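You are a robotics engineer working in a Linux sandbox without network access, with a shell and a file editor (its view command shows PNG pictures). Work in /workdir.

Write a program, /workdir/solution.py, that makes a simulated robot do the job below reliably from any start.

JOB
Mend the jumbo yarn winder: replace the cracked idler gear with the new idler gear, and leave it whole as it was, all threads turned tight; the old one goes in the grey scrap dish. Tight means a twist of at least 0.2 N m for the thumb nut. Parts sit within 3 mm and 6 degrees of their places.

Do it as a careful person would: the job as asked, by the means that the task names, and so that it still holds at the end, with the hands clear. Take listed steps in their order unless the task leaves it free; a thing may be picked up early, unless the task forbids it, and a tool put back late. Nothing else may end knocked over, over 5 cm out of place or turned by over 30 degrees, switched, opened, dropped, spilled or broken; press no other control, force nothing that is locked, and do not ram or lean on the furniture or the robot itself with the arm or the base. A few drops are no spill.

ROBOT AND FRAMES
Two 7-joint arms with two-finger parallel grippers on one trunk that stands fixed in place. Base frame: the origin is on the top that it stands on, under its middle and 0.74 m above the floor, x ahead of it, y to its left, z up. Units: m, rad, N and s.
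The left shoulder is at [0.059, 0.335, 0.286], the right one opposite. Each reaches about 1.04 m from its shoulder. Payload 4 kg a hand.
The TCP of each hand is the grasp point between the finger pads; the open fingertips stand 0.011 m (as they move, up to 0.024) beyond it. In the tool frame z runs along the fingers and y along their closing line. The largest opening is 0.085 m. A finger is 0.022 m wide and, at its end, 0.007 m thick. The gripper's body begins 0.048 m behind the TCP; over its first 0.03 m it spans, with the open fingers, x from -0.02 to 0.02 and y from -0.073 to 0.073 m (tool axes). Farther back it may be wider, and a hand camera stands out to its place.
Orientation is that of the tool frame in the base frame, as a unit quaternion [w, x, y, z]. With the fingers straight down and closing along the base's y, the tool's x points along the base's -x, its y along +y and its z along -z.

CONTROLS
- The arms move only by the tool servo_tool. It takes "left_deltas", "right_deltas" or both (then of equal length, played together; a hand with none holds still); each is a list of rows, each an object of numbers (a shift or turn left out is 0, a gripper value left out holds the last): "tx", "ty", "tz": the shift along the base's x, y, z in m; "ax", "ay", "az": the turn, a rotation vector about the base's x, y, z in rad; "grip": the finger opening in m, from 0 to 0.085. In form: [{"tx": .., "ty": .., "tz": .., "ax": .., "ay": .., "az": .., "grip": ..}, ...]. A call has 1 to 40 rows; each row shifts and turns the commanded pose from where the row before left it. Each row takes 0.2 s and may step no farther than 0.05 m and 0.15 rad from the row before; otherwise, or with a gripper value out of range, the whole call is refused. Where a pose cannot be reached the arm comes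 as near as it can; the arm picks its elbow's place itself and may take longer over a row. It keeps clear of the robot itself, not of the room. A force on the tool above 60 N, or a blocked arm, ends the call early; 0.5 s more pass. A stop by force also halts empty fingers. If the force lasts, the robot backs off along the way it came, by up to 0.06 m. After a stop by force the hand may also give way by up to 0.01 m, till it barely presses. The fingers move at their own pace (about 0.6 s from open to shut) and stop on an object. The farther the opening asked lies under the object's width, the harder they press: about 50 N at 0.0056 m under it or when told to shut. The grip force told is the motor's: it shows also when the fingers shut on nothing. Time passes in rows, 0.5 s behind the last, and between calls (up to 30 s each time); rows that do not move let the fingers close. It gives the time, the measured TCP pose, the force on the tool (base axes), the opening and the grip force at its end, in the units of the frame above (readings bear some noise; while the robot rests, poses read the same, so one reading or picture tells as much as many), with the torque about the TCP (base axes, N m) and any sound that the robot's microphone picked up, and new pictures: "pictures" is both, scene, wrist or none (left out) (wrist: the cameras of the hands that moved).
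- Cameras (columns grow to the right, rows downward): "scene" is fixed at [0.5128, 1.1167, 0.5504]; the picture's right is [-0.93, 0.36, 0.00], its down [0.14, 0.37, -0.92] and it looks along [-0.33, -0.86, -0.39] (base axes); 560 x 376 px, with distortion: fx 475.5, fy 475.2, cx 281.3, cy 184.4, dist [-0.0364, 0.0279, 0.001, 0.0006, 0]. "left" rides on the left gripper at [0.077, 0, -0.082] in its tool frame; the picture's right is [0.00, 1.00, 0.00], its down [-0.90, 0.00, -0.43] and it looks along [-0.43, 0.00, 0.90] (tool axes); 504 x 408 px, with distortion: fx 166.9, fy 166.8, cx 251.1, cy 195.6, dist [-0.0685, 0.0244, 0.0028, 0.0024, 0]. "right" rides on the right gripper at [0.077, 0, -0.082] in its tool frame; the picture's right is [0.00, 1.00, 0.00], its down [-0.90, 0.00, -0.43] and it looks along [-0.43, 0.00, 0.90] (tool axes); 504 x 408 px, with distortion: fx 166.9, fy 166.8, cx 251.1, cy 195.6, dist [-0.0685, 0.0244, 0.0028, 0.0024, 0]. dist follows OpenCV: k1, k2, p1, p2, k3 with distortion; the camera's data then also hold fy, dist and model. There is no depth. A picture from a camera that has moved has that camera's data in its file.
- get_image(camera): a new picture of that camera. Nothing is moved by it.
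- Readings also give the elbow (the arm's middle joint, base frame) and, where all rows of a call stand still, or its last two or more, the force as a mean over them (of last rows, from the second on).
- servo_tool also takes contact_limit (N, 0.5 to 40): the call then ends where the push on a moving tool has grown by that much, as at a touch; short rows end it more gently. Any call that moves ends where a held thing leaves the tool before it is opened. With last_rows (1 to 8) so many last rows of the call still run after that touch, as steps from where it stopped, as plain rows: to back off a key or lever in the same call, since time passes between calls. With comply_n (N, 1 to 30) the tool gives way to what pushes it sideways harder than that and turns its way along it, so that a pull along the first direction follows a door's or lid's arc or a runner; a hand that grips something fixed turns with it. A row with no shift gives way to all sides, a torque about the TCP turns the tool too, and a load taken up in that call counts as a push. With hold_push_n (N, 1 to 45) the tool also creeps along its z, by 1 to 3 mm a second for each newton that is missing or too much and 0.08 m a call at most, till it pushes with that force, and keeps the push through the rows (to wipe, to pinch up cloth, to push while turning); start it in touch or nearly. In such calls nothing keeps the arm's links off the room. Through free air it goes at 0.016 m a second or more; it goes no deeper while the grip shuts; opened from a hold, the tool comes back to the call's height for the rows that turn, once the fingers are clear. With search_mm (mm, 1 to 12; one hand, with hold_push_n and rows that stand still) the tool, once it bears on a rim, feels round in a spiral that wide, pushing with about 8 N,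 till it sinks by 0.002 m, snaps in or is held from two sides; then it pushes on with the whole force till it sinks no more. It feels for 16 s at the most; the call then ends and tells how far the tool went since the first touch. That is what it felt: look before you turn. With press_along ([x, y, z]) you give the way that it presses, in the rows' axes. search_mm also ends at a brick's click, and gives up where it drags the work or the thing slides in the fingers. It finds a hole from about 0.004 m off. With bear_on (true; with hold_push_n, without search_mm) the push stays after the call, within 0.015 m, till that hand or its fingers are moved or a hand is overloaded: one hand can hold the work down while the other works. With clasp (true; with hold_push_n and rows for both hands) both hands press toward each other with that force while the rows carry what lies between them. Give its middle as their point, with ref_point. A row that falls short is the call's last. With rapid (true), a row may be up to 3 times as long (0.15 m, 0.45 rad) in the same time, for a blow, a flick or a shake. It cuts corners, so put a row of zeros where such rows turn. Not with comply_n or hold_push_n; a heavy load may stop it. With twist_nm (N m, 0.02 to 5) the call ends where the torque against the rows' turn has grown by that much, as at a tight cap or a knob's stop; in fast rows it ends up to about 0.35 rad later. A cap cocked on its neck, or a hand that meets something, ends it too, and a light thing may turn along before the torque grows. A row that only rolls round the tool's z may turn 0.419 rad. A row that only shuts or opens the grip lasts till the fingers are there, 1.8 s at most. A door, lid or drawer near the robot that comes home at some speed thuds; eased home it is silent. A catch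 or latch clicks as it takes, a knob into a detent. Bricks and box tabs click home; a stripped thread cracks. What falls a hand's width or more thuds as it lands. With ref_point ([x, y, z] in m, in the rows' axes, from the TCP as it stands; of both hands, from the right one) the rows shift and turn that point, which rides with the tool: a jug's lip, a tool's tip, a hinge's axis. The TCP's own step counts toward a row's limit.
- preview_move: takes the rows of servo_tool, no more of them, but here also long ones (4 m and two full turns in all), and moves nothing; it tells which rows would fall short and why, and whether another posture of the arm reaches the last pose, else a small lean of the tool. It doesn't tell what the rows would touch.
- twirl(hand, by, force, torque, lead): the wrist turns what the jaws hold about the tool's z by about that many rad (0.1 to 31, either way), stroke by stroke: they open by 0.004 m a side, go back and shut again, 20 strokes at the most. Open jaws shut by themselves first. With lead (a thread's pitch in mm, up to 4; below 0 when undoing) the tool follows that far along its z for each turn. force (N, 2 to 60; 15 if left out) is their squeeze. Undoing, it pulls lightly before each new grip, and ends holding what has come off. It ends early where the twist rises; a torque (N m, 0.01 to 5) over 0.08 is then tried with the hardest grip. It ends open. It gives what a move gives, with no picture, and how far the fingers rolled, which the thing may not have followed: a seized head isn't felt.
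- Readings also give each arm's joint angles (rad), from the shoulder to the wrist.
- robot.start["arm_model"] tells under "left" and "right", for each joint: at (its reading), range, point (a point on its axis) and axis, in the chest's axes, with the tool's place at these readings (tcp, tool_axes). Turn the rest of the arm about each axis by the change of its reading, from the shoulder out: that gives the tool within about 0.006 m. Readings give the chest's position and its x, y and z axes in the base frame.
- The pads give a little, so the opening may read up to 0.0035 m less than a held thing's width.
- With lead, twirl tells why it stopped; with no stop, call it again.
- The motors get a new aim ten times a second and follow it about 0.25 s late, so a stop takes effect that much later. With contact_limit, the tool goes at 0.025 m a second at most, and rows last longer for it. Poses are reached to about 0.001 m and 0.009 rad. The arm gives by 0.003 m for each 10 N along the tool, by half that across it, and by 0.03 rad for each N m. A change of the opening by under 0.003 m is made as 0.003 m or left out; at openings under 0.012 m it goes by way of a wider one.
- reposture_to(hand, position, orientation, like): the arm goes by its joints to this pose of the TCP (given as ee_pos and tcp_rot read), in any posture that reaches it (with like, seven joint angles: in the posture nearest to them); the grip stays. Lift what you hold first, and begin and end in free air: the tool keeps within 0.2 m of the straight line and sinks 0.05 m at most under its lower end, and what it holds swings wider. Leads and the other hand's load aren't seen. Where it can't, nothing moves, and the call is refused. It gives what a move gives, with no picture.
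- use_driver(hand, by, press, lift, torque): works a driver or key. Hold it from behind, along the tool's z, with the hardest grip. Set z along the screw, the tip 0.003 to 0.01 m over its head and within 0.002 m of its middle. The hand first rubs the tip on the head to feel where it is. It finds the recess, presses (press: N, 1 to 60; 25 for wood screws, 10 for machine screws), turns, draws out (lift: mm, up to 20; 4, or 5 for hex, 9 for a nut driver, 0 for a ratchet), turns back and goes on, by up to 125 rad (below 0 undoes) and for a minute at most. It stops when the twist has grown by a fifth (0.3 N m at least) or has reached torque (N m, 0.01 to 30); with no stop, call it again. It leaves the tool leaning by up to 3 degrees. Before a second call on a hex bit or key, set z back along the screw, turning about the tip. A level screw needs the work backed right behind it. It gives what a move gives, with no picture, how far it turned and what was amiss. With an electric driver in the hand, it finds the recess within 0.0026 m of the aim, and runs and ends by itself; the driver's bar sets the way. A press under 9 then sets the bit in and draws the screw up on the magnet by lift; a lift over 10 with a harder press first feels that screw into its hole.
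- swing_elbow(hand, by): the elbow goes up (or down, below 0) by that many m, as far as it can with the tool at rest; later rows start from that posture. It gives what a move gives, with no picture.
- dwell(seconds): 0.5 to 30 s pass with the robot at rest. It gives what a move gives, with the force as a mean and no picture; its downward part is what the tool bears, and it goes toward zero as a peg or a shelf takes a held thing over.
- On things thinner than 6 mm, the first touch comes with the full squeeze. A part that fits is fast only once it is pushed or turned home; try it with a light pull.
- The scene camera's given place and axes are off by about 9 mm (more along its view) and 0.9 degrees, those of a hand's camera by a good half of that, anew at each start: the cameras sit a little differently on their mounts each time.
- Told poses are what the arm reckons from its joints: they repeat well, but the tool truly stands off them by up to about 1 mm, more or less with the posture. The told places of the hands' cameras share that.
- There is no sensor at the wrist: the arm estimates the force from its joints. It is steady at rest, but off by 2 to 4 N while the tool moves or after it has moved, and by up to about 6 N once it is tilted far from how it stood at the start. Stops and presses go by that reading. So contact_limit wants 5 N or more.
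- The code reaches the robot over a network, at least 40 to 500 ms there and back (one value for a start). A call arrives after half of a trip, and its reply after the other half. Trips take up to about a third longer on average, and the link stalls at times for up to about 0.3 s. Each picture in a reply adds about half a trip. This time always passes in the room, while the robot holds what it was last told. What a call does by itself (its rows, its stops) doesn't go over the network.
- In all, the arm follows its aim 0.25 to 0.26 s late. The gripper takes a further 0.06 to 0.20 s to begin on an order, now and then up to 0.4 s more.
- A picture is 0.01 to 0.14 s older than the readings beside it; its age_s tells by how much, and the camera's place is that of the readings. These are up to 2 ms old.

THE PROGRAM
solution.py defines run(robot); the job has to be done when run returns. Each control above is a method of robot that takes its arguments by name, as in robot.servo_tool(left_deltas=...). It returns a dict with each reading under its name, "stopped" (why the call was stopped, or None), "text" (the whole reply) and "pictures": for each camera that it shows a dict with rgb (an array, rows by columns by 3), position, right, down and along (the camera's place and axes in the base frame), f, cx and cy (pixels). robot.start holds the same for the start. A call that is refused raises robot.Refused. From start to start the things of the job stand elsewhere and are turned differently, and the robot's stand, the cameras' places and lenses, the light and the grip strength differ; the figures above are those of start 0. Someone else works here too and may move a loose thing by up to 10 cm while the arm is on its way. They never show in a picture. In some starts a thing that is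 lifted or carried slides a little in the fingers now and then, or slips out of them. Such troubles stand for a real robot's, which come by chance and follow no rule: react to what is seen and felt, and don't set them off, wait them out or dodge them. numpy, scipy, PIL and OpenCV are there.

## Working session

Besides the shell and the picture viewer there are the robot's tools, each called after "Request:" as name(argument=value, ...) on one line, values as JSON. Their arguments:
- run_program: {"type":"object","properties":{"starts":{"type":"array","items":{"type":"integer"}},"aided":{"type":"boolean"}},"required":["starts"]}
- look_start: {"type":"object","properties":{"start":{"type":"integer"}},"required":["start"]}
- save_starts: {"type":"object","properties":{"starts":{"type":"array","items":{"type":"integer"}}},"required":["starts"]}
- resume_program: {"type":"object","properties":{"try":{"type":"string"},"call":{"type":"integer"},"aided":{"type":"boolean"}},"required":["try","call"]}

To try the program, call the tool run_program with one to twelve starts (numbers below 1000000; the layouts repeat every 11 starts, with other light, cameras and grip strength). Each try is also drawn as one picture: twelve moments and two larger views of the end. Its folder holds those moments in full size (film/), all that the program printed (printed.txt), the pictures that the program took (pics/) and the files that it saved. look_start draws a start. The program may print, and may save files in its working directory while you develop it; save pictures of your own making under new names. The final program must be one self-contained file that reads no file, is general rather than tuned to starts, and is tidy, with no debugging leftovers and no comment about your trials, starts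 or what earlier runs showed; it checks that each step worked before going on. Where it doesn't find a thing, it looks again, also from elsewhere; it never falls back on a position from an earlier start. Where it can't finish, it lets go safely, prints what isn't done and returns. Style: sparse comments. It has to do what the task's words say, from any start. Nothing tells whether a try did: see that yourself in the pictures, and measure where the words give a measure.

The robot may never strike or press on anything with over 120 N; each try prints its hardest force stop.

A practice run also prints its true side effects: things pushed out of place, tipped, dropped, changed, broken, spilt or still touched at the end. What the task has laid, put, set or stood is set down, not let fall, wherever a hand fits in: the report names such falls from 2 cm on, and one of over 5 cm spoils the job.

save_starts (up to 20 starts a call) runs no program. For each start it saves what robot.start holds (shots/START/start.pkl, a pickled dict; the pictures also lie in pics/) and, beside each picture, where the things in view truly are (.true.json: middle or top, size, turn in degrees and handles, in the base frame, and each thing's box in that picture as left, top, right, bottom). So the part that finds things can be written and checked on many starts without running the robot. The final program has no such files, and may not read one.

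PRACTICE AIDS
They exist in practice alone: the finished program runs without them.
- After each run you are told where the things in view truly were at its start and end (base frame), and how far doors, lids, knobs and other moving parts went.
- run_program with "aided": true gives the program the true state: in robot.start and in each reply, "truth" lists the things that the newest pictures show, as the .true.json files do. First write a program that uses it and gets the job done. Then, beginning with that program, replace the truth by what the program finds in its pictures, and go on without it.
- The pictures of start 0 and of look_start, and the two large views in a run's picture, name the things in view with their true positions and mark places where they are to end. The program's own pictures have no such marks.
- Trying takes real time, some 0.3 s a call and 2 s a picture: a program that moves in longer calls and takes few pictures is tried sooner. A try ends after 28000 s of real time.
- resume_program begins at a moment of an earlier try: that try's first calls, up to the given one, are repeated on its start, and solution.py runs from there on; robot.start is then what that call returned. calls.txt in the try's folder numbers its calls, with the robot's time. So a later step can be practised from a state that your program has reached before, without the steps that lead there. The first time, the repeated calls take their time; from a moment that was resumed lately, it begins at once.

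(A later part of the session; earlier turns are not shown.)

Request:
run_program(starts=[20,21,24,25,34,45,27,28], aided=true)

```text
start 20: the program ran to its end; ended at 392 s after 155 calls; force stops 0; side effects: none; picture: runs/027_start20/film.png
truly, at the start (base frame, m): crank wheel middle [0.22, 0.45, 0.054], turned 90.0 degrees; spindle gear middle [0.22, 0.583, 0.05], turned 108.0 degrees; idler gear middle [0.291, 0.29, 0.014], turned -136.0 degrees; gear bridge middle [0.22, 0.561, 0.055], turned 90.0 degrees; winding head middle [0.22, 0.584, 0.125], turned 108.0 degrees; axle cap middle [0.22, 0.45, 0.051], turned 90.0 degrees; thumb nut middle [0.27, 0.537, 0.068], turned 90.0 degrees; thumb nut middle [0.17, 0.537, 0.068], turned 90.0 degrees; cracked idler gear middle [0.218, 0.537, 0.035], turned 90.0 degrees; grey scrap dish top [0.22, 0.16, 0.003], turned 90.0 degrees; folded orange t-shirt middle [0.204, -0.143, 0.052], turned 90.0 degrees; grey scrap dish middle [0.22, 0.16, 0.011], turned 90.0 degrees; folded orange t-shirt middle [0.202, -0.15, 0.031], turned 91.0 degrees; folded orange t-shirt middle [0.214, -0.144, 0.01], turned 89.0 degrees
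truly, at the end (base frame, m): crank wheel middle [0.22, 0.45, 0.054], turned 90.0 degrees; spindle gear middle [0.22, 0.583, 0.05], turned 108.0 degrees; idler gear middle [0.291, 0.29, 0.014], turned -136.0 degrees; gear bridge middle [0.22, 0.561, 0.055], turned 90.0 degrees; winding head middle [0.066, 0.614, 0.062], turned 129.0 degrees; axle cap middle [0.22, 0.45, 0.051], turned 90.0 degrees; thumb nut middle [0.262, 0.555, 0.029], turned -145.0 degrees; thumb nut middle [0.17, 0.537, 0.068], turned 90.0 degrees; cracked idler gear middle [0.218, 0.537, 0.035], turned 90.0 degrees; grey scrap dish middle [0.22, 0.16, 0.011], turned 90.0 degrees; winder leaflet middle [-0.155, 0.395, 0.133], turned 97.0 degrees
Stopped because the hand does not get at the thumb nut. Not done: fall; fall; fall; fall
t 385.7 looks 41

start 21: the program ran to its end; ended at 616 s after 236 calls; force stops 0; side effects: jw nut1 on the floor; picture: runs/027_start21/film.png
truly, at the start (base frame, m): crank wheel middle [0.47, 0.1, 0.054], turned 90.0 degrees; spindle gear middle [0.47, 0.233, 0.05], turned 108.0 degrees; idler gear middle [0.363, -0.069, 0.014], turned -135.0 degrees; gear bridge middle [0.47, 0.211, 0.055], turned 90.0 degrees; winding head middle [0.47, 0.234, 0.125], turned 108.0 degrees; axle cap middle [0.47, 0.1, 0.051], turned 90.0 degrees; thumb nut middle [0.52, 0.187, 0.068], turned 90.0 degrees; thumb nut middle [0.42, 0.187, 0.068], turned 90.0 degrees; cracked idler gear middle [0.468, 0.187, 0.035], turned 90.0 degrees; grey scrap dish top [0.47, -0.19, 0.003], turned 90.0 degrees; winder leaflet middle [0.177, -0.051, 0.133], turned 85.0 degrees; grey scrap dish middle [0.47, -0.19, 0.011], turned 90.0 degrees
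truly, at the end (base frame, m): crank wheel middle [0.47, 0.1, 0.054], turned 90.0 degrees; spindle gear middle [0.47, 0.233, 0.05], turned 108.0 degrees; idler gear middle [0.363, -0.069, 0.014], turned -135.0 degrees; gear bridge middle [0.47, 0.211, 0.055], turned 90.0 degrees; winding head middle [0.253, 0.228, 0.062], turned 112.0 degrees; axle cap middle [0.47, 0.1, 0.051], turned 90.0 degrees; thumb nut middle [0.52, 0.187, 0.068], turned 90.0 degrees; cracked idler gear middle [0.468, 0.187, 0.035], turned 90.0 degrees; grey scrap dish top [0.47, -0.19, 0.003], turned 90.0 degrees
Stopped because the hand does not get at the thumb nut. Not done: fall; fall; fall; fall
t 616.1 looks 72

start 24: the program ran to its end; ended at 499 s after 196 calls; force stops 0; side effects: none; picture: runs/027_start24/film.png
truly, at the start (base frame, m): crank wheel middle [0.22, 0.45, 0.054], turned 90.0 degrees; spindle gear middle [0.22, 0.583, 0.05], turned 108.0 degrees; idler gear middle [0.332, 0.287, 0.014], turned -119.0 degrees; gear bridge middle [0.22, 0.561, 0.055], turned 90.0 degrees; winding head middle [0.22, 0.584, 0.125], turned 108.0 degrees; axle cap middle [0.22, 0.45, 0.051], turned 90.0 degrees; thumb nut middle [0.27, 0.537, 0.068], turned 90.0 degrees; thumb nut middle [0.17, 0.537, 0.068], turned 90.0 degrees; cracked idler gear middle [0.218, 0.537, 0.035], turned 90.0 degrees; grey scrap dish top [0.202, 0.264, 0.003], turned 173.0 degrees
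truly, at the end (base frame, m): crank wheel middle [0.22, 0.45, 0.054], turned 90.0 degrees; spindle gear middle [0.22, 0.583, 0.05], turned 108.0 degrees; idler gear middle [0.332, 0.287, 0.014], turned -119.0 degrees; gear bridge middle [0.22, 0.561, 0.055], turned 90.0 degrees; winding head middle [0.062, 0.612, 0.062], turned 134.0 degrees; axle cap middle [0.22, 0.45, 0.051], turned 90.0 degrees; thumb nut middle [0.27, 0.537, 0.068], turned 90.0 degrees; thumb nut middle [0.102, 0.578, 0.008], turned 52.0 degrees; cracked idler gear middle [0.218, 0.537, 0.035], turned 90.0 degrees; winder leaflet middle [-0.139, 0.387, 0.133], turned 95.0 degrees; grey scrap dish middle [0.202, 0.264, 0.011], turned 173.0 degrees
Stopped because the hand does not get at the thumb nut. Not done: fall; fall; fall
t 492.6 looks 55

start 25: the program ran to its end; ended at 803 s after 271 calls; force stops 0; side effects: jw head on the floor; picture: runs/027_start25/film.png
truly, at the start (base frame, m): crank wheel middle [0.47, 0.1, 0.054], turned 90.0 degrees; spindle gear middle [0.47, 0.233, 0.05], turned 108.0 degrees; idler gear middle [0.353, -0.029, 0.014], turned 66.0 degrees; gear bridge middle [0.47, 0.211, 0.055], turned 90.0 degrees; winding head middle [0.47, 0.234, 0.125], turned 108.0 degrees; axle cap middle [0.47, 0.1, 0.051], turned 90.0 degrees; thumb nut middle [0.52, 0.187, 0.068], turned 90.0 degrees; thumb nut middle [0.42, 0.187, 0.068], turned 90.0 degrees; cracked idler gear middle [0.468, 0.187, 0.035], turned 90.0 degrees; grey scrap dish top [0.47, -0.19, 0.003], turned 90.0 degrees; winder leaflet middle [0.159, -0.019, 0.133], turned 90.0 degrees
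truly, at the end (base frame, m): crank wheel middle [0.47, 0.1, 0.054], turned 90.0 degrees; spindle gear middle [0.47, 0.233, 0.05], turned 108.0 degrees; idler gear middle [0.353, -0.029, 0.014], turned 66.0 degrees; gear bridge middle [0.47, 0.211, 0.055], turned 90.0 degrees; axle cap middle [0.47, 0.1, 0.051], turned 90.0 degrees; thumb nut middle [0.52, 0.187, 0.068], turned 90.0 degrees; thumb nut middle [0.326, 0.185, 0.008], turned -32.0 degrees; cracked idler gear middle [0.468, 0.187, 0.035], turned 90.0 degrees; grey scrap dish top [0.47, -0.19, 0.003], turned 90.0 degrees; grey scrap dish middle [0.47, -0.19, 0.011], turned 90.0 degrees; winder leaflet middle [0.159, -0.019, 0.133], turned 90.0 degrees
Stopped because the winding head was not found. Not done: fall; fall
t 791.2 looks 89

start 34: the program ran to its end; ended at 755 s after 301 calls; force stops 0; side effects: none; picture: runs/027_start34/film.png
truly, at the start (base frame, m): crank wheel middle [0.198, -0.368, 0.054], turned -45.0 degrees; spindle gear middle [0.292, -0.462, 0.05], turned -27.0 degrees; idler gear middle [0.43, -0.353, 0.014], turned 147.0 degrees; gear bridge middle [0.277, -0.446, 0.055], turned -45.0 degrees; winding head middle [0.293, -0.462, 0.125], turned -27.0 degrees; axle cap middle [0.198, -0.368, 0.051], turned -45.0 degrees; thumb nut middle [0.224, -0.464, 0.068], turned -45.0 degrees; thumb nut middle [0.295, -0.393, 0.068], turned -45.0 degrees; cracked idler gear middle [0.261, -0.428, 0.035], turned -45.0 degrees; grey scrap dish top [0.11, -0.169, 0.003], turned 128.0 degrees; winder leaflet middle [0.379, 0.018, 0.133], turned -38.0 degrees
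truly, at the end (base frame, m): crank wheel middle [0.198, -0.368, 0.054], turned -45.0 degrees; spindle gear middle [0.292, -0.462, 0.05], turned -27.0 degrees; idler gear middle [0.445, -0.33, 0.014], turned 88.0 degrees; gear bridge middle [0.277, -0.446, 0.055], turned -45.0 degrees; winding head middle [0.596, -0.394, 0.062], turned 74.0 degrees; axle cap middle [0.198, -0.368, 0.051], turned -45.0 degrees; thumb nut middle [0.224, -0.464, 0.068], turned -45.0 degrees; thumb nut middle [0.453, -0.45, 0.008], turned -63.0 degrees; cracked idler gear middle [0.261, -0.428, 0.035], turned -45.0 degrees; grey scrap dish top [0.11, -0.169, 0.003], turned 128.0 degrees
t 755.3 looks 90

start 45: the program ran to its end; ended at 679 s after 266 calls; force stops 0; side effects: none; picture: runs/027_start45/film.png
truly, at the start (base frame, m): crank wheel middle [0.198, -0.368, 0.054], turned -45.0 degrees; spindle gear middle [0.292, -0.462, 0.05], turned -27.0 degrees; idler gear middle [0.43, -0.353, 0.014], turned 147.0 degrees; gear bridge middle [0.276, -0.446, 0.055], turned -45.0 degrees; winding head middle [0.293, -0.462, 0.125], turned -27.0 degrees; axle cap middle [0.198, -0.368, 0.051], turned -45.0 degrees; thumb nut middle [0.224, -0.464, 0.068], turned -45.0 degrees; thumb nut middle [0.295, -0.394, 0.068], turned -45.0 degrees; cracked idler gear middle [0.261, -0.428, 0.035], turned -45.0 degrees; grey scrap dish top [0.11, -0.169, 0.003], turned 128.0 degrees; winder leaflet middle [0.379, 0.018, 0.133], turned -38.0 degrees
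truly, at the end (base frame, m): crank wheel middle [0.198, -0.368, 0.054], turned -45.0 degrees; spindle gear middle [0.292, -0.462, 0.05], turned -27.0 degrees; idler gear middle [0.43, -0.353, 0.014], turned 147.0 degrees; gear bridge middle [0.276, -0.446, 0.055], turned -45.0 degrees; winding head middle [0.317, -0.225, 0.062], turned 31.0 degrees; axle cap middle [0.198, -0.368, 0.051], turned -45.0 degrees; thumb nut middle [0.245, -0.474, 0.026], turned 107.0 degrees; thumb nut middle [0.295, -0.394, 0.068], turned -45.0 degrees; cracked idler gear middle [0.261, -0.428, 0.035], turned -45.0 degrees; grey scrap dish top [0.11, -0.169, 0.003], turned 128.0 degrees; grey scrap dish middle [0.11, -0.169, 0.011], turned 128.0 degrees
Stopped because the hand does not get at the thumb nut. Not done: fall; fall; fall
t 678.6 looks 84

start 27: the program ran to its end; ended at 1136 s after 397 calls; force stops 0; side effects: none; picture: runs/027_start27/film.png
truly, at the start (base frame, m): crank wheel middle [0.47, 0.1, 0.054], turned 90.0 degrees; spindle gear middle [0.47, 0.233, 0.05], turned 108.0 degrees; idler gear middle [0.422, -0.06, 0.014], turned 81.0 degrees; gear bridge middle [0.47, 0.211, 0.055], turned 90.0 degrees; winding head middle [0.47, 0.234, 0.125], turned 108.0 degrees; axle cap middle [0.47, 0.1, 0.051], turned 90.0 degrees; thumb nut middle [0.52, 0.187, 0.068], turned 90.0 degrees; thumb nut middle [0.42, 0.187, 0.068], turned 90.0 degrees; cracked idler gear middle [0.468, 0.187, 0.035], turned 90.0 degrees; grey scrap dish top [0.47, -0.19, 0.003], turned 90.0 degrees; winder leaflet middle [0.199, -0.017, 0.133], turned 102.0 degrees; grey scrap dish middle [0.47, -0.19, 0.011], turned 90.0 degrees
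truly, at the end (base frame, m): crank wheel middle [0.47, 0.1, 0.054], turned 90.0 degrees; spindle gear middle [0.47, 0.233, 0.05], turned 104.0 degrees; idler gear middle [0.422, -0.06, 0.014], turned 81.0 degrees; gear bridge middle [0.47, 0.211, 0.055], turned 90.0 degrees; winding head middle [0.494, 0.412, 0.062], turned -4.0 degrees; axle cap middle [0.47, 0.1, 0.051], turned 90.0 degrees; thumb nut middle [0.325, 0.184, 0.008], turned -111.0 degrees; thumb nut middle [0.42, 0.187, 0.068], turned 90.0 degrees; cracked idler gear middle [0.468, 0.187, 0.035], turned 90.0 degrees; grey scrap dish top [0.47, -0.19, 0.003], turned 90.0 degrees
t 1129.1 looks 130

start 28: the program ran to its end; ended at 1504 s after 537 calls; force stops 0; side effects: jw head on the floor; picture: runs/027_start28/film.png
truly, at the start (base frame, m): crank wheel middle [0.22, 0.45, 0.054], turned 90.0 degrees; spindle gear middle [0.22, 0.583, 0.05], turned 108.0 degrees; idler gear middle [0.306, 0.287, 0.014], turned 43.0 degrees; gear bridge middle [0.22, 0.561, 0.055], turned 90.0 degrees; winding head middle [0.22, 0.584, 0.125], turned 108.0 degrees; axle cap middle [0.22, 0.45, 0.051], turned 90.0 degrees; thumb nut middle [0.27, 0.537, 0.068], turned 90.0 degrees; thumb nut middle [0.17, 0.537, 0.068], turned 90.0 degrees; cracked idler gear middle [0.218, 0.537, 0.035], turned 90.0 degrees; grey scrap dish top [0.172, 0.227, 0.003], turned -93.0 degrees
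truly, at the end (base frame, m): crank wheel middle [0.22, 0.45, 0.054], turned 90.0 degrees; spindle gear middle [0.22, 0.583, 0.05], turned 113.0 degrees; idler gear middle [0.306, 0.287, 0.014], turned 43.0 degrees; gear bridge middle [0.22, 0.561, 0.055], turned 90.0 degrees; axle cap middle [0.22, 0.45, 0.051], turned 90.0 degrees; thumb nut middle [0.096, 0.795, 0.008], turned -96.0 degrees; thumb nut middle [0.17, 0.537, 0.068], turned 90.0 degrees; cracked idler gear middle [0.219, 0.537, 0.035], turned 87.0 degrees; grey scrap dish top [0.172, 0.227, 0.003], turned -93.0 degrees; grey scrap dish middle [0.172, 0.227, 0.011], turned -93.0 degrees; winder leaflet middle [-0.159, 0.457, 0.133], turned 81.0 degrees
Stopped because the winding head was not found. Not done: fall; fall
t 1489.8 looks 187
```

```bash
cd /workdir && ls && wc -l src/*.py dev/hooks.py && cat src/e_job.py
```

```text
dev
pics
runs
shots
solution.py
src
start0
  179 src/a_geom.py
   94 src/b_models.py
  256 src/c_vision.py
  232 src/d_arm.py
  681 src/e_job.py
  112 dev/hooks.py
 1554 total


# ---------------------------------------------------------------- the job

HIGH, HOVER = 0.31, 0.065
STROKE, THREAD_PITCH = 5.0, 0.001
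ADVANCE = THREAD_PITCH * STROKE / (2 * np.pi)
ON_TABLE, ON_SEAT = (0.01, 0.01, 0.0005, 0, 0, 0.2), (0.0006, 0.0006, 0.0005, 0, 0, 0.2)
PADS = flat(z=0.015)
ASIDE = [(0, 0, 0), (0, 0, 0), (1, 0, 0), (-1, 0, 0), (0, 1, 0), (0, -1, 0)]
LANDING_TILTS = np.radians([sign * tilt for tilt in (0, 3, 6, 9, 12, 15, 90, 95, 100, 105, 170, 180) for sign in (1, -1)])


def waist_grasps(part, waist, width):
    """Tool poses in a part's frame that close across a waist from above, with how well the pads cover it."""
    up, line = part.T[2, :3], np.linspace(-0.004, 0.004, 5)
    level = np.arctan2(*(up @ waist[:3, :3])[1::-1])
    for spin in level + np.arange(24) * np.pi / 12 if part.is_round else (0, np.pi):
        frame = waist @ flat(yaw=spin)
        x, y, z = up @ frame[:3, :3]
        for pitch in np.arctan2(x, z) + np.radians(np.arange(-55, 56, 5)) if abs(y) < 0.6 else ():
            G = frame @ pose(turn=(0, pitch, 0)) @ FINGERS_DOWN
            for side, depth in product(np.linspace(-0.008, 0.008, 5), (0.0, 0.002, 0.004, 0.007, 0.012)):
                inside = np.minimum(0.011 - np.abs(line * np.sin(pitch) + side), depth + line * np.cos(pitch)).clip(0)
                yield G @ pose((side, 0, depth - fingertip(width))), np.mean(inside / (inside + 0.003))


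def landing(part, G, body):
    """The price and the pose of the best way to set a part down from the grasp G: upright, or else on its side."""
    spins = Rotation.from_rotvec(np.outer(LANDING_TILTS, G[:3, 1]))
    ups = spins.as_matrix()[:, 2]
    lows, leans = (part.cloud @ ups.T).min(0), np.arccos(np.clip(-ups @ G[:3, 2], -1, 1))
    prices = (np.abs(LANDING_TILTS) + 0.5 * leans ** 2 + 20 * np.maximum(leans - 1.05, 0)
              + 200 * np.maximum(lows + 0.001 - (apply(G, body) @ ups.T).min(0), 0))
    k = prices.argmin()
    return prices[k], pose((*-spins[k].apply(part.middle)[:2], -lows[k]), spins[k].as_rotvec())


class Job:
    def __init__(self, robot):
        self.robot = robot
        self.arms = [Arm(robot, hand) for hand in ('left', 'right')]
        self.first_views = [View(robot.start['pictures']['scene'], np.zeros(6))] + [a.first_view for a in self.arms]
        self.arm, self.bench = None, Bench()
        self.frame, self.dish = Thing('frame', FRAME), Thing('scrap dish', DISH, folds=4)
        self.crank, self.spindle = Thing('crank', CRANK, folds=30), Thing('spindle', SPINDLE, folds=10)
        self.head, self.nuts, self.bridge = winding_head(), [thumb_nut(seat) for seat in NUT_SEATS], gear_bridge()
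        self.old, self.new = idler_gear('cracked gear', 'yellow'), idler_gear('new gear', 'green')
        self.parts = [self.head, *self.nuts, self.bridge, self.old, self.new]
        self.held, self.hold, self.width, self.slid = None, None, None, False
        self.lost, self.scrapped = None, False

    def things(self, *but):
        return [thing for thing in (self.frame, self.crank, self.spindle, self.dish, *self.parts)
                if thing.T is not None and thing not in (self.lost, *but)]

    # ---- moving

    def move(self, *targets, **options):
        arrived = self.arm.move(*targets, **options)
        if self.held:
            self.held.T = self.arm.T @ self.hold
            if self.arm.opening < self.width - 0.008 or 'left the' in (self.arm.stopped or ''):
                self.lose(self.held)
        return arrived

    def lose(self, part):
        self.held, self.lost, part.seated = None, part, False
        raise Lost

    def lifts(self, poses, grip):
        """How far each tool pose has to rise to clear what stands there, and the arm's own fold."""
        body = hand_cloud(max(self.arm.opening, grip or 0))
        if self.held:
            body = np.vstack([body, apply(self.hold, self.held.cloud)])
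        terrain = self.bench.terrain(self.things(self.held), 0.015)
        clearances = np.array([self.bench.clearance(terrain, apply(T, body)) for T in poses])
        wrists = np.array([apply(T, WRIST) for T in poses]) - self.arm.shoulder
        unfolded = np.sqrt(np.maximum(NEAREST ** 2 - norm(wrists[:, :2], axis=1) ** 2, 0)) - wrists[:, 2]
        return np.maximum((0.012 if self.held else 0.025) - clearances, unfolded)

    def path(self, goal, grip):
        route = self.arm.route(goal)
        levels, lifts = np.array([T[2, 3] for T in route]), self.lifts(route, grip)
        needed = levels + (lifts if self.held else np.maximum(lifts, 0))
        needed[[0, -1]] = np.maximum(needed, levels)[[0, -1]]
        steps = np.abs(np.subtract.outer(*[np.arange(len(route))] * 2))
        heights = (needed - 0.02 * np.maximum(steps - 1, 0)).max(1)
        poses = [raised(T, lift) for T, lift in zip(route, heights - levels)]
        return [self.arm.leaned(T, T[:3, 3]) for T in (poses[0], *poses, poses[-1])] + [goal]

    def rise(self, height):
        poses = [raised(self.arm.aim, lift) for lift in np.linspace(0, max(0, height - self.arm.aim[2, 3]), 8)]
        self.move(*[self.arm.leaned(T, T[:3, 3]) for T in poses], step=0.045)

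    def travel(self, goal, grip=None):
        """Go to goal over whatever stands in the way."""
        for again in (False, True):
            if self.arm.wound_up() and (again or not self.held):
                self.rise(0.36)
                self.arm.unwind()
            if self.move(*self.path(goal, grip), step=0.04, grip=grip):
                return
        raise Failed('the arm does not get where it should')

    def ease(self, goal, step=0.004, limit=8):
        """A guarded move; gives by how much it ended short of goal."""
        self.move(goal, step=step, contact_limit=limit)
        return apart(self.arm.T, goal)

    def let_go(self):
        self.held = None
        self.arm.grip(self.width + 0.012)
        self.move(raised(self.arm.aim, 0.02), raised(self.arm.aim, HOVER), step=0.01)

    # ---- finding things

    def look_down(self, point, height, twist=None, aside=0.04):
        """A picture with the camera that high and that far aside of point."""
        arm, grip = self.arm, None if self.held else OPEN
        yaw = arm.bearing(point) + (np.clip(arm.twist_now(), -2.4, 2.4) if twist is None else twist)
        T = upright(*(np.r_[point[:2], height] + (aside - 0.077) * heading(yaw)), yaw)
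        T = raised(T, max(0, self.lifts([T], grip)[0]))
        self.travel(arm.leaned(T, T[:3, 3]), grip)
        return arm.look()

    def look_round(self, T, height, spread, aside=0.04):
        """Four pictures from all sides, and from places along the x of T."""
        first = np.sign(self.arm.twist_now()) or 1
        return [self.look_down(apply(T, (x * spread, 0, 0)), height, first * twist, aside)
                for x, twist in ((0, 2.35), (-1, 0.8), (1, -0.8), (0, -2.35))]

    def find_winder(self):
        views, best = self.first_views, (0.0, None)
        for bearing in (None, 0.0, 0.8, 1.5):
            if bearing is not None:
                for arm in self.arms:
                    outward = bearing * np.sign(arm.shoulder[1])
                    arm.move(*arm.route(upright(*(arm.shoulder + 0.35 * heading(outward))[:2], 0.42, outward)))
                views = [arm.look() for arm in self.arms]
            for spot in patches(views, 'white', 0.055, [0.035], (0.3, 0), 0.9)[:12]:
                guesses = turns(spot, 1, np.pi / 18, inv(CRANK_SEAT))
                best = max(best, search(SKETCH, views, guesses, span=0.024, gap=4), key=lambda found: found[0])
            if best[0] > 0.35:
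                break
        if best[0] < 0.2:
            raise Failed('the winder was not found')
        return best[1]

    def calibrate(self, views):
        """Fit the winder's place and the hand camera's mount together."""
        rigid = [self.frame, self.crank] + [part for part in (self.bridge, *self.nuts) if part.seated]
        riders = [self.spindle] + [part for part in self.parts if part.seated and part not in rigid]
        before = self.frame.T
        if fit(rigid, views, (0.01, 0.01, 0, 0, 0, 0.05), self.things(*rigid), calibrate=True) < 0.4:
            raise Failed('the winder does not look as it should')
        for thing in riders:
            thing.T = self.frame.T @ inv(before) @ thing.T

    def phase(self, wheel, views):
        """Measure how a wheel is turned on its pin."""
        yaws = np.linspace(-np.pi, np.pi, max(8, 64 // wheel.folds), endpoint=False) / wheel.folds
        others = self.things(wheel)
        best = search(wheel.shape, views, [wheel.T @ flat(yaw=yaw) for yaw in yaws], others, span=0.001, gap=1.5)[1]
        if best is not None:
            trial = wheel.at(best)
            fit([trial], views, ON_SEAT, others, (2, 1.5, 1.5))
            wheel.T = wheel.T @ flat(yaw=yaw_of(inv(wheel.T) @ trial.T))

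    def survey(self):
        guess = self.find_winder()
        self.arm, idle = sorted(self.arms, key=lambda arm: norm(guess[:3, 3] - arm.shoulder))
        outward = np.sign(idle.shoulder[1]) * np.pi / 3
        aside = (idle.shoulder + 0.3 * heading(outward))[:2]
        idle.move(*idle.route(upright(*aside, 0.45, outward + np.clip(idle.twist_now(), -2, 2))), step=0.045)
        self.bench.clutter[:] = Bench.TALLEST
        views = self.look_round(guess, HIGH, 0.08)
        nearby = [guess @ flat(yaw=yaw) for yaw in np.radians(np.arange(-12, 13, 3))]
        sketch = Thing('winder', SKETCH, search(SKETCH, views, nearby, span=0.024, gap=4)[1])
        if sketch.T is None:
            raise Failed('the winder was not found')
        fit([sketch], views, (0.01, 0.01, 0, 0, 0, 0.05), reaches=(10, 8, 6, 4, 3), calibrate=True)
        self.frame.T, self.crank.T, self.spindle.T = sketch.T, sketch.T @ CRANK_SEAT, sketch.T @ SPINDLE_SEAT
        for part in (self.head, *self.nuts, self.bridge, self.old):
            part.T, part.seated = sketch.T @ part.seat, True
        self.phase(self.crank, views)
        self.calibrate(views)
        for thing in (self.new, self.dish):
            self.spot(thing, views, guess[:3, 3], 0.6)
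        self.bench.survey(views + self.first_views[1:], self.things())
        for thing in (self.new, self.dish):
            if thing.T is None:
                hints = patches(self.first_views, thing.paint, min(thing.radius, 0.05), [0.015], guess[:2, 3], 0.6,
                                self.things())[:3]
                self.bench.survey([self.hunt(thing, guess[:3, 3], hints)], self.things())

    def spot(self, thing, views, centre, span):
        """Find a thing that stands on the table within span of centre, in these pictures."""
        others = self.things(thing)
        spots = patches(views, thing.paint, min(thing.radius, 0.05), [thing.height / 2], centre, span, others)[:4]
        step = min(0.005 / thing.radius, np.pi / 2 / thing.folds)
        guesses = [T for spot in (centre, *spots) for T in turns(spot, thing.folds, step)]
        score, T = search(thing.shape, views, guesses, others)
        trial = thing.at(T)
        if score < 0.25 or fit([trial], views, ON_TABLE, others) < 0.5:
            return False
        thing.T = trial.T
        return True

    def lookouts(self, about, hints=()):
        """Places in reach to look from, ever farther from where a thing is expected."""
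        ring = [about + far * heading(way) for far in (0.15, 0.3) for way in np.arange(4) * np.pi / 2]
        return [point for point in (*hints, about, *ring) if self.arm.works_at(point)]

    def hunt(self, thing, about, hints=()):
        """Look for a thing from above, from more places while it isn't found; gives the picture that shows it."""
        for k, point in enumerate(self.lookouts(about, hints)):
            view = self.look_down(point, 0.2, (0.0, 1.5, -1.5)[k % 3])
            if self.spot(thing, [view], point, 0.3):
                return view
        raise Failed(f'the {thing.name} was not found')

    def locate(self, part):
        """Find a lost part, wherever and however it lies; gives close pictures of it."""
        def look_round(point, height, spread, aside):
            views = self.look_round(flat(*point[:2]), height, spread, aside)
            for view in views:
                view.single_out(part.paint, others)
            return views

        others, best = self.things(), (0.0, None, None)
        self.rise(0.25)
        for round_, point in enumerate(self.lookouts(apply(part.T, part.middle))):
            views = look_round(point, 0.25, 0.04, 0.08)
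            self.bench.survey(views, others)
            spots = patches(views, 'new', min(part.radius, 0.05), np.arange(0.01, 0.11, 0.015), point, 0.3)
            spots = [spot for spot in spots if self.bench.is_top(spot) and self.arm.works_at(spot)][:6]
            finds = [any_pose(part, views, spot, others) for spot in (*spots, np.r_[point[:2], 0.05])]
            for score, T in sorted(finds, key=lambda found: -found[0])[:2]:
                spot = apply(T, part.middle)
                if score > 0.4 and best[0] < 0.75:
                    close = look_round(spot, spot[2] + part.size + 0.07, 0.0, 0.11)
                    best = max(best, (*any_pose(part, close, spot, others), close), key=lambda found: found[0])
            if best[0] > (0.55 if round_ else 0.65):
                part.T, self.lost = best[1], None
                self.bench.survey(best[2], self.things())
                return best[2]
        raise Failed(f'the {part.name} was not found')

    def is_there(self, thing, views):
        """Whether pictures show a thing about where it should be; if so, its pose is refined."""
        trial = thing.at(thing.T)
        slack, reaches = (ON_SEAT, (3, 2, 1.5)) if thing.seated else (ON_TABLE, (6, 4, 3, 2, 1.5))
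        share = fit([trial], views, slack, self.things(thing), reaches, pose(thing.T[:3, 3]))
        if share < 0.38 or apart(trial.T, thing.T) > 0.006:
            return False
        thing.T = trial.T
        return True

    def confirm(self, part):
        """Look whether a loose part is where it should be."""
        if not self.is_there(part, [self.arm.look()]) and not part.seated:
            self.lose(part)

    def confirm_dish(self):
        """Look whether the dish is where it should be; if it isn't, find it."""
        view, before = self.arm.look(), self.dish.T
        if self.is_there(self.dish, [view]):
            return True
        if not self.spot(self.dish, [view], before[:3, 3], 0.15):
            self.hunt(self.dish, before[:3, 3])
        return False

    def fit_held(self, view, hold, loose=False):
        """The held part's hold as fitted from a first guess, and the share of its rim that matches."""
        part = self.held
        trial, spin = part.at(view.tool @ hold), 0.1 if part.folds == 13 else 0.003
< truncated lines 293-383 >
... - width) < 0.003:
                    self.take_hold(part, inv(G))
                    on_winder = part.seated or apply(part.T, part.cloud)[:, 2].min() > 0.01
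                    if self.ease(raised(self.arm.aim, part.rise + 0.005 if on_winder else 0.01), 0.003, 20) > 0.003:
                        raise Failed(f'the {part.name} does not come off')
                    part.seated = False
                    return G
                self.arm.grip(opening)
            self.move(raised(self.arm.aim, HOVER), step=0.01)
        raise Failed(f'the {part.name} could not be gripped')

    def free_spot(self, part, rest, radius):
        """A bare place on the table for the held part: in easy reach, near the winder, with room for the hand."""
        arm, bench, others = self.arm, self.bench, self.things(part)
        tops = np.maximum(bench.heights(others), bench.clutter)
        loose = bench.heights([thing for thing in (self.dish, *self.parts) if thing in others and not thing.seated])
        margins = ((~bench.top, 0.05), (tops > 0, 0.025), (tops > 0.1, 0.06),
                   (loose > 0, 0.09 if part is self.head else 0.045))
        lack = sum(np.maximum(0, radius + margin - bench.room(blocked)) for blocked, margin in margins)
        out = norm((bench.grid - arm.shoulder)[..., :2], axis=-1)
        cost = 20 * (lack + np.maximum(0, np.abs(out - 0.45) - 0.17)) + norm(bench.grid - self.frame.T[:3, 3], axis=-1)
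        cost[~bench.top | (tops > 0) | (bench.grid[..., 0] < 0.05)] = np.inf
        terrain, body, options = bench.terrain(others, 0.01), hand_cloud(self.width + 0.02), []
        for _ in range(40):
            k = np.unravel_index(cost.argmin(), cost.shape)
            spot, price = bench.grid[k], cost[k]
            cost[norm(bench.grid - spot, axis=-1) < 0.03] = np.inf
            for twist in np.linspace(-2.4, 2.4, 13):
                T = flat(*spot, arm.bearing(spot) + twist - tool_yaw(rest @ inv(self.hold))) @ rest
                tools = [T @ inv(self.hold)]
                if tilt_of(rest) > 1:  # it is to be taken again from the far side
                    tools.append(turned(tools[0], np.pi * UP, spot))
                squeeze = max(0.02 - bench.clearance(terrain, apply(tool, body), table=False) for tool in tools)
                options.append((price + 20 * max(0, squeeze) + sum(map(arm.strain, tools))
                                + 0.01 * abs(twist - arm.twist_now()), T))
        cost, T = min(options, key=lambda option: option[0])
        if np.isinf(cost):
            raise Failed('there is no room on the table')
        return T

    def set_down(self, goal):
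        """Lower the held part till it bears, and open the hand."""
        self.move(raised(goal, 0.02), step=0.015)
        self.ease(raised(goal, -0.008), 0.002, 6)
        if self.arm.T[2, 3] - goal[2, 3] > 0.003:
            self.ease(raised(goal, -0.008), 0.002, 8)
        self.let_go()

    def park(self):
        """Set the held part on the table, upright if the grasp allows."""
        part = self.held
        rest = landing(part, inv(self.hold), hand_cloud(self.width))[1]
        radius = min(norm(apply(rest, part.cloud)[:, :2], axis=1).max(), 0.065)
        for _ in range(3):
            T = self.free_spot(part, rest, radius)
            self.travel(raised(T @ inv(self.hold), 0.04))
            if self.bench.is_bare(self.sight(), apply(T, part.middle) * (1, 1, 0), radius + 0.01, self.things()):
                break
        self.set_down(T @ inv(self.hold))
        if tilt_of(rest) > 0.06:
            self.lose(part)
        part.T = flat(*part.T[:2, 3], 0, yaw_of(part.T))
        self.confirm(part)

    def fetch(self, part):
        """Take a part in a grasp that suits its seat, by way of a better place if need be."""
        for _ in range(3):
            if self.suits_seat(part, self.pick(part, self.plan_grasp)):
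                return
            self.park()
        raise Failed(f'no grasp of the {part.name} suits its seat')

    def recover(self):
        """Find the lost part; unless it stands on the table or where it belongs, set it down more nearly upright."""
        part = self.lost
        views = self.locate(part)
        off = inv(self.frame.T @ part.seat) @ part.T
        if norm(off[:3, 3]) < 0.003 and tilt_of(off) < 0.07 and (part.is_round or abs(yaw_of(off)) < 0.05):
            part.T, part.seated = self.frame.T @ part.seat @ flat(yaw=yaw_of(off) * part.is_round), True
        elif tilt_of(part.T) < 0.25 and abs(part.T[2, 3]) < 0.006:
            part.T = flat(*part.T[:2, 3], 0, yaw_of(part.T))
            self.is_there(part, views)
        elif not (part is self.old and self.is_scrapped()):
            self.pick(part, self.plan_rescue)
            self.park()

    # ---- taking apart

    def take_off(self, part):
        if part.seated:
            self.pick(part, self.plan_grasp)
            self.park()

    def note_head(self):
        """See from two sides which way the head leans: the spindle under it is turned the same way."""
        self.phase(self.head, [self.look_down(self.spindle.T[:3, 3], 0.23, twist, 0.11) for twist in (-0.8, 0.8)])
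        self.spindle.T = raised(self.head.T, -HEAD_SEAT[2, 3])

    def measure(self):
        views = self.look_round(self.frame.T, 0.14, 0.06)
        self.calibrate(views)
        for wheel in (self.crank, self.spindle, self.old):
            self.phase(wheel, views)

    def over_stud(self, nut, height, twist):
        stud = apply(self.frame.T @ nut.seat, (0, 0, height))
        return self.arm.leaned(upright(*(stud + nut.grasp), self.arm.bearing(stud) + twist), stud + 0.011 * UP)

    def unscrew(self, nut):
        if not nut.seated:
            return
        arm, height = self.arm, 0.0
        self.travel(raised(self.over_stud(nut, 0, -STROKE / 2), 0.03), nut.width + 0.012)
        if self.ease(self.over_stud(nut, 0, -STROKE / 2)) > 0.003:
            raise Failed('the hand does not get round a thumb nut')
        for stroke in range(16):
            arm.grip(0)
            if abs(arm.opening - nut.width) > 0.003:
                raise Failed('a thumb nut is not in the fingers')
            arm.roll(STROKE, ADVANCE)
            height = min(height + ADVANCE, 0.006)
            if stroke >= 6:
                low = arm.T
                self.held, self.hold, self.width = nut, inv(low) @ raised(self.frame.T @ nut.seat, height), nut.width
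                if self.ease(raised(low, 0.008), 0.001, 8) < 0.002:
                    nut.seated = False
                    self.take_hold(nut, self.hold)
                    return self.park()
                self.move(low)
                self.held = None
            arm.grip(nut.width + 0.009)
            arm.roll(-STROKE)
            self.move(self.over_stud(nut, height, -STROKE / 2))
        raise Failed('a thumb nut does not come off')

    def is_scrapped(self):
        gear = apply(inv(self.dish.T) @ self.old.T, self.old.middle)
        return self.scrapped and np.abs(gear[:2]).max() < 0.04 and gear[2] < 0.035

    def scrap(self):
        """Lay the cracked gear in the dish."""
        arm, gear = self.arm, self.old

        def over_dish():
            centre = self.dish.T[:3, 3] + DISH_FLOOR * UP
            T = flat(*centre, arm.bearing(centre) + twist - tool_yaw(inv(self.hold)))
            tool = arm.leaned(T @ inv(self.hold), centre)
            return raised(tool, centre[2] - apply(tool @ self.hold, gear.shape.corners)[:, 2].min())

        for _ in range(3):
            if self.is_scrapped():
                return
            self.scrapped = False
            self.pick(gear, self.plan_grasp)
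            twist = np.clip(arm.twist_now(), -1, 1)
            for _ in range(4):
                self.travel(raised(over_dish(), 0.04))
                self.sight()
                if self.confirm_dish():
                    break
            self.set_down(over_dish())
            self.scrapped, gear.T = True, flat(*gear.T[:2, 3], DISH_FLOOR, yaw_of(gear.T))
            self.confirm_dish()
            self.confirm(gear)
        raise Failed('the cracked gear does not stay in the dish')

    # ---- putting together

    def aim_at_seat(self, seat):
        """The tool pose that brings the held part to a seat (winder's frame), from one picture of both."""
        view = self.sight()
        if self.slid:
            raise Slid
        marks = [thing.at(thing.T) for thing in (self.frame, self.crank)]
        slack = (0.001, 0.001, 0.0005, 0.002, 0.002, 0.003)
        fit(marks, [view], slack, self.things(self.frame, self.crank), (3, 2, 1.5))
        return marks[0].T @ seat @ inv(self.hold)

    def insert(self, part, seat, tries):
        """Lower the held part onto its seat, trying again a little aside (mm) or turned (degrees) while it snags."""
        self.travel(raised(self.frame.T @ seat @ inv(self.hold), part.rise + 0.012))
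        for x, y, yaw in tries:
            goal = self.aim_at_seat(seat @ flat(x / 1000, y / 1000, 0, np.radians(yaw)))
            self.move(raised(goal, part.rise + 0.005), raised(goal, part.rise + 0.002), step=0.002)
            self.ease(raised(goal, -0.002), 0.0015, 7)
            if self.arm.T[2, 3] - goal[2, 3] < 0.002:
                part.T, part.seated = self.frame.T @ seat, True
                self.let_go()
                if not self.is_there(part, [self.arm.look()]):
                    self.lose(part)
                return
            self.move(raised(goal, part.rise + 0.008), step=0.004)
        raise Slid

    def fit_gear(self):
        """Put on the new gear, turned so that its teeth pass between those of both neighbours."""
        if self.new.seated:
            return
        views, votes = [self.look_down(self.frame.T[:3, 3], 0.12)], 0
        for wheel, seat in ((self.crank, CRANK_SEAT), (self.spindle, SPINDLE_SEAT)):
            self.phase(wheel, views)
            votes += np.exp(-1j * wheel.folds * yaw_of(inv(self.frame.T @ seat) @ wheel.T))
        self.fetch(self.new)
        self.insert(self.new, GEAR_SEAT @ flat(yaw=np.angle(votes) / 13), ASIDE + [(0, 0, 7), (0, 0, -7)])

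    def fit_bridge(self):
        if not self.bridge.seated:
            self.fetch(self.bridge)
            self.insert(self.bridge, BRIDGE_SEAT, ASIDE)

    def fit_head(self):
        if self.head.seated:
            return
        self.phase(self.spindle, [self.look_down(self.spindle.T[:3, 3], 0.12, twist) for twist in (-0.8, 0.8)])
        self.fetch(self.head)
        seat = flat(*HEAD_SEAT[:3, 3], yaw_of(inv(self.frame.T) @ self.spindle.T))
        self.insert(self.head, seat, [(0, 0, yaw) for yaw in (0, 4, -4, 8, -8, 12, -12)])

    def start_thread(self, nut):
        """Set the held nut on its stud and turn it till it resists a pull."""
        arm = self.arm
        nut_yaw = arm.bearing(apply(self.frame.T, nut.seat[:3, 3])) + STROKE / 2 - tool_yaw(inv(self.hold))
        seat = nut.seat @ flat(yaw=nut_yaw - yaw_of(self.frame.T))
        stud = apply(self.frame.T @ seat, (0, 0, 0.007))
        self.travel(raised(arm.leaned(self.frame.T @ raised(seat, 0.006) @ inv(self.hold), stud), 0.012))
        for x, y, _ in ASIDE:
            goal = arm.leaned(self.aim_at_seat(seat @ flat(x / 1000, y / 1000, 0.006)), stud)
            self.move(raised(goal, 0.005), step=0.002)
            self.ease(raised(goal, -0.004), 0.001, 6)
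            arm.roll(-STROKE, -ADVANCE)
            low = arm.T
            if self.ease(raised(low, 0.006), 0.001, 7) > 0.003:
                self.move(low)
                self.held, nut.T, nut.seated = None, self.frame.T @ nut.seat, True
                return
            arm.roll(STROKE, 0.002)
        raise Slid

    def screw_on(self, nut):
        arm = self.arm
        self.fetch(nut)
        self.start_thread(nut)
        for stroke in range(1, 7):
            arm.grip(nut.width + 0.009)
            arm.roll(STROKE)
            self.move(self.over_stud(nut, 0.006 - stroke * ADVANCE, STROKE / 2))
            arm.grip(nut.width - 0.002)
            arm.roll(-STROKE, -ADVANCE)
        arm.grip(nut.width + 0.009)
        arm.roll(STROKE * 0.75)
        self.move(self.over_stud(nut, 0.001, STROKE / 4))
        if not any('twist' in arm.twirl(by=10, lead=1000 * THREAD_PITCH, torque=torque) for torque in (0.3, 0.3, 0.22)):
            raise Failed('a thumb nut does not get tight')
        self.move(raised(arm.aim, 0.03), step=0.01)

    def inspect(self):
        views = self.look_round(self.frame.T, 0.22, 0.0)
        for part in (self.new, self.bridge, *self.nuts, self.head):
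            trial = part.at(part.T)
            share = fit([trial], views, (0.003, 0.003, 0.003, 0.05, 0.05, 0.1), self.things(part))
            if share < 0.4 or apart(trial.T, self.frame.T @ part.seat) > 0.003 or tilt_of(trial.T) > 0.1:
                raise Failed(f'the {part.name} does not sit as it should')
        self.look_down(self.dish.T[:3, 3], 0.15, 0.0)
        self.confirm_dish()
        self.confirm(self.old)
        self.scrap()

    # ---- the steps

    def steps(self):
        return [('find the winder, the new gear and the dish', self.survey),
                ('note how the winding head sits', self.note_head),
                ('take off the winding head', self.take_off, self.head),
                ('measure the winder', self.measure),
                *[('take off a thumb nut', self.unscrew, nut) for nut in self.nuts],
                ('take off the gear bridge', self.take_off, self.bridge),
                ('put the cracked gear in the dish', self.scrap),
                ('put on the new gear', self.fit_gear),
                ('put back the gear bridge', self.fit_bridge),
                *[('put back and tighten a thumb nut', self.screw_on, nut) for nut in self.nuts],
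                ('put back the winding head', self.fit_head),
                ('check the result', self.inspect)]

    def persist(self, action, *args):
        """Do a step; begin it anew after a part has got away, or has slid in the fingers."""
        for _ in range(14):
            with suppress(Lost, Slid):
                if self.held:
                    self.park()
                if self.lost:
                    self.recover()
                return action(*args)
        raise Failed('a part keeps slipping or does not go onto its seat')

    def withdraw(self):
        with suppress(Failed, Lost, self.robot.Refused):
            if self.held:
                self.park()
        with suppress(Failed, self.robot.Refused):
            if self.arm and not self.held:
                self.arm.grip(max(self.arm.opening, 0.04))
                self.rise(HIGH)


def run(robot):
    job = Job(robot)
    steps = job.steps()
    try:
        while steps:
            job.persist(*steps[0][1:])
            del steps[0]
    except (Failed, robot.Refused) as reason:
        print(f'Stopped because {reason}. Not done:', '; '.join(step[0] for step in steps))
    job.withdraw()
```

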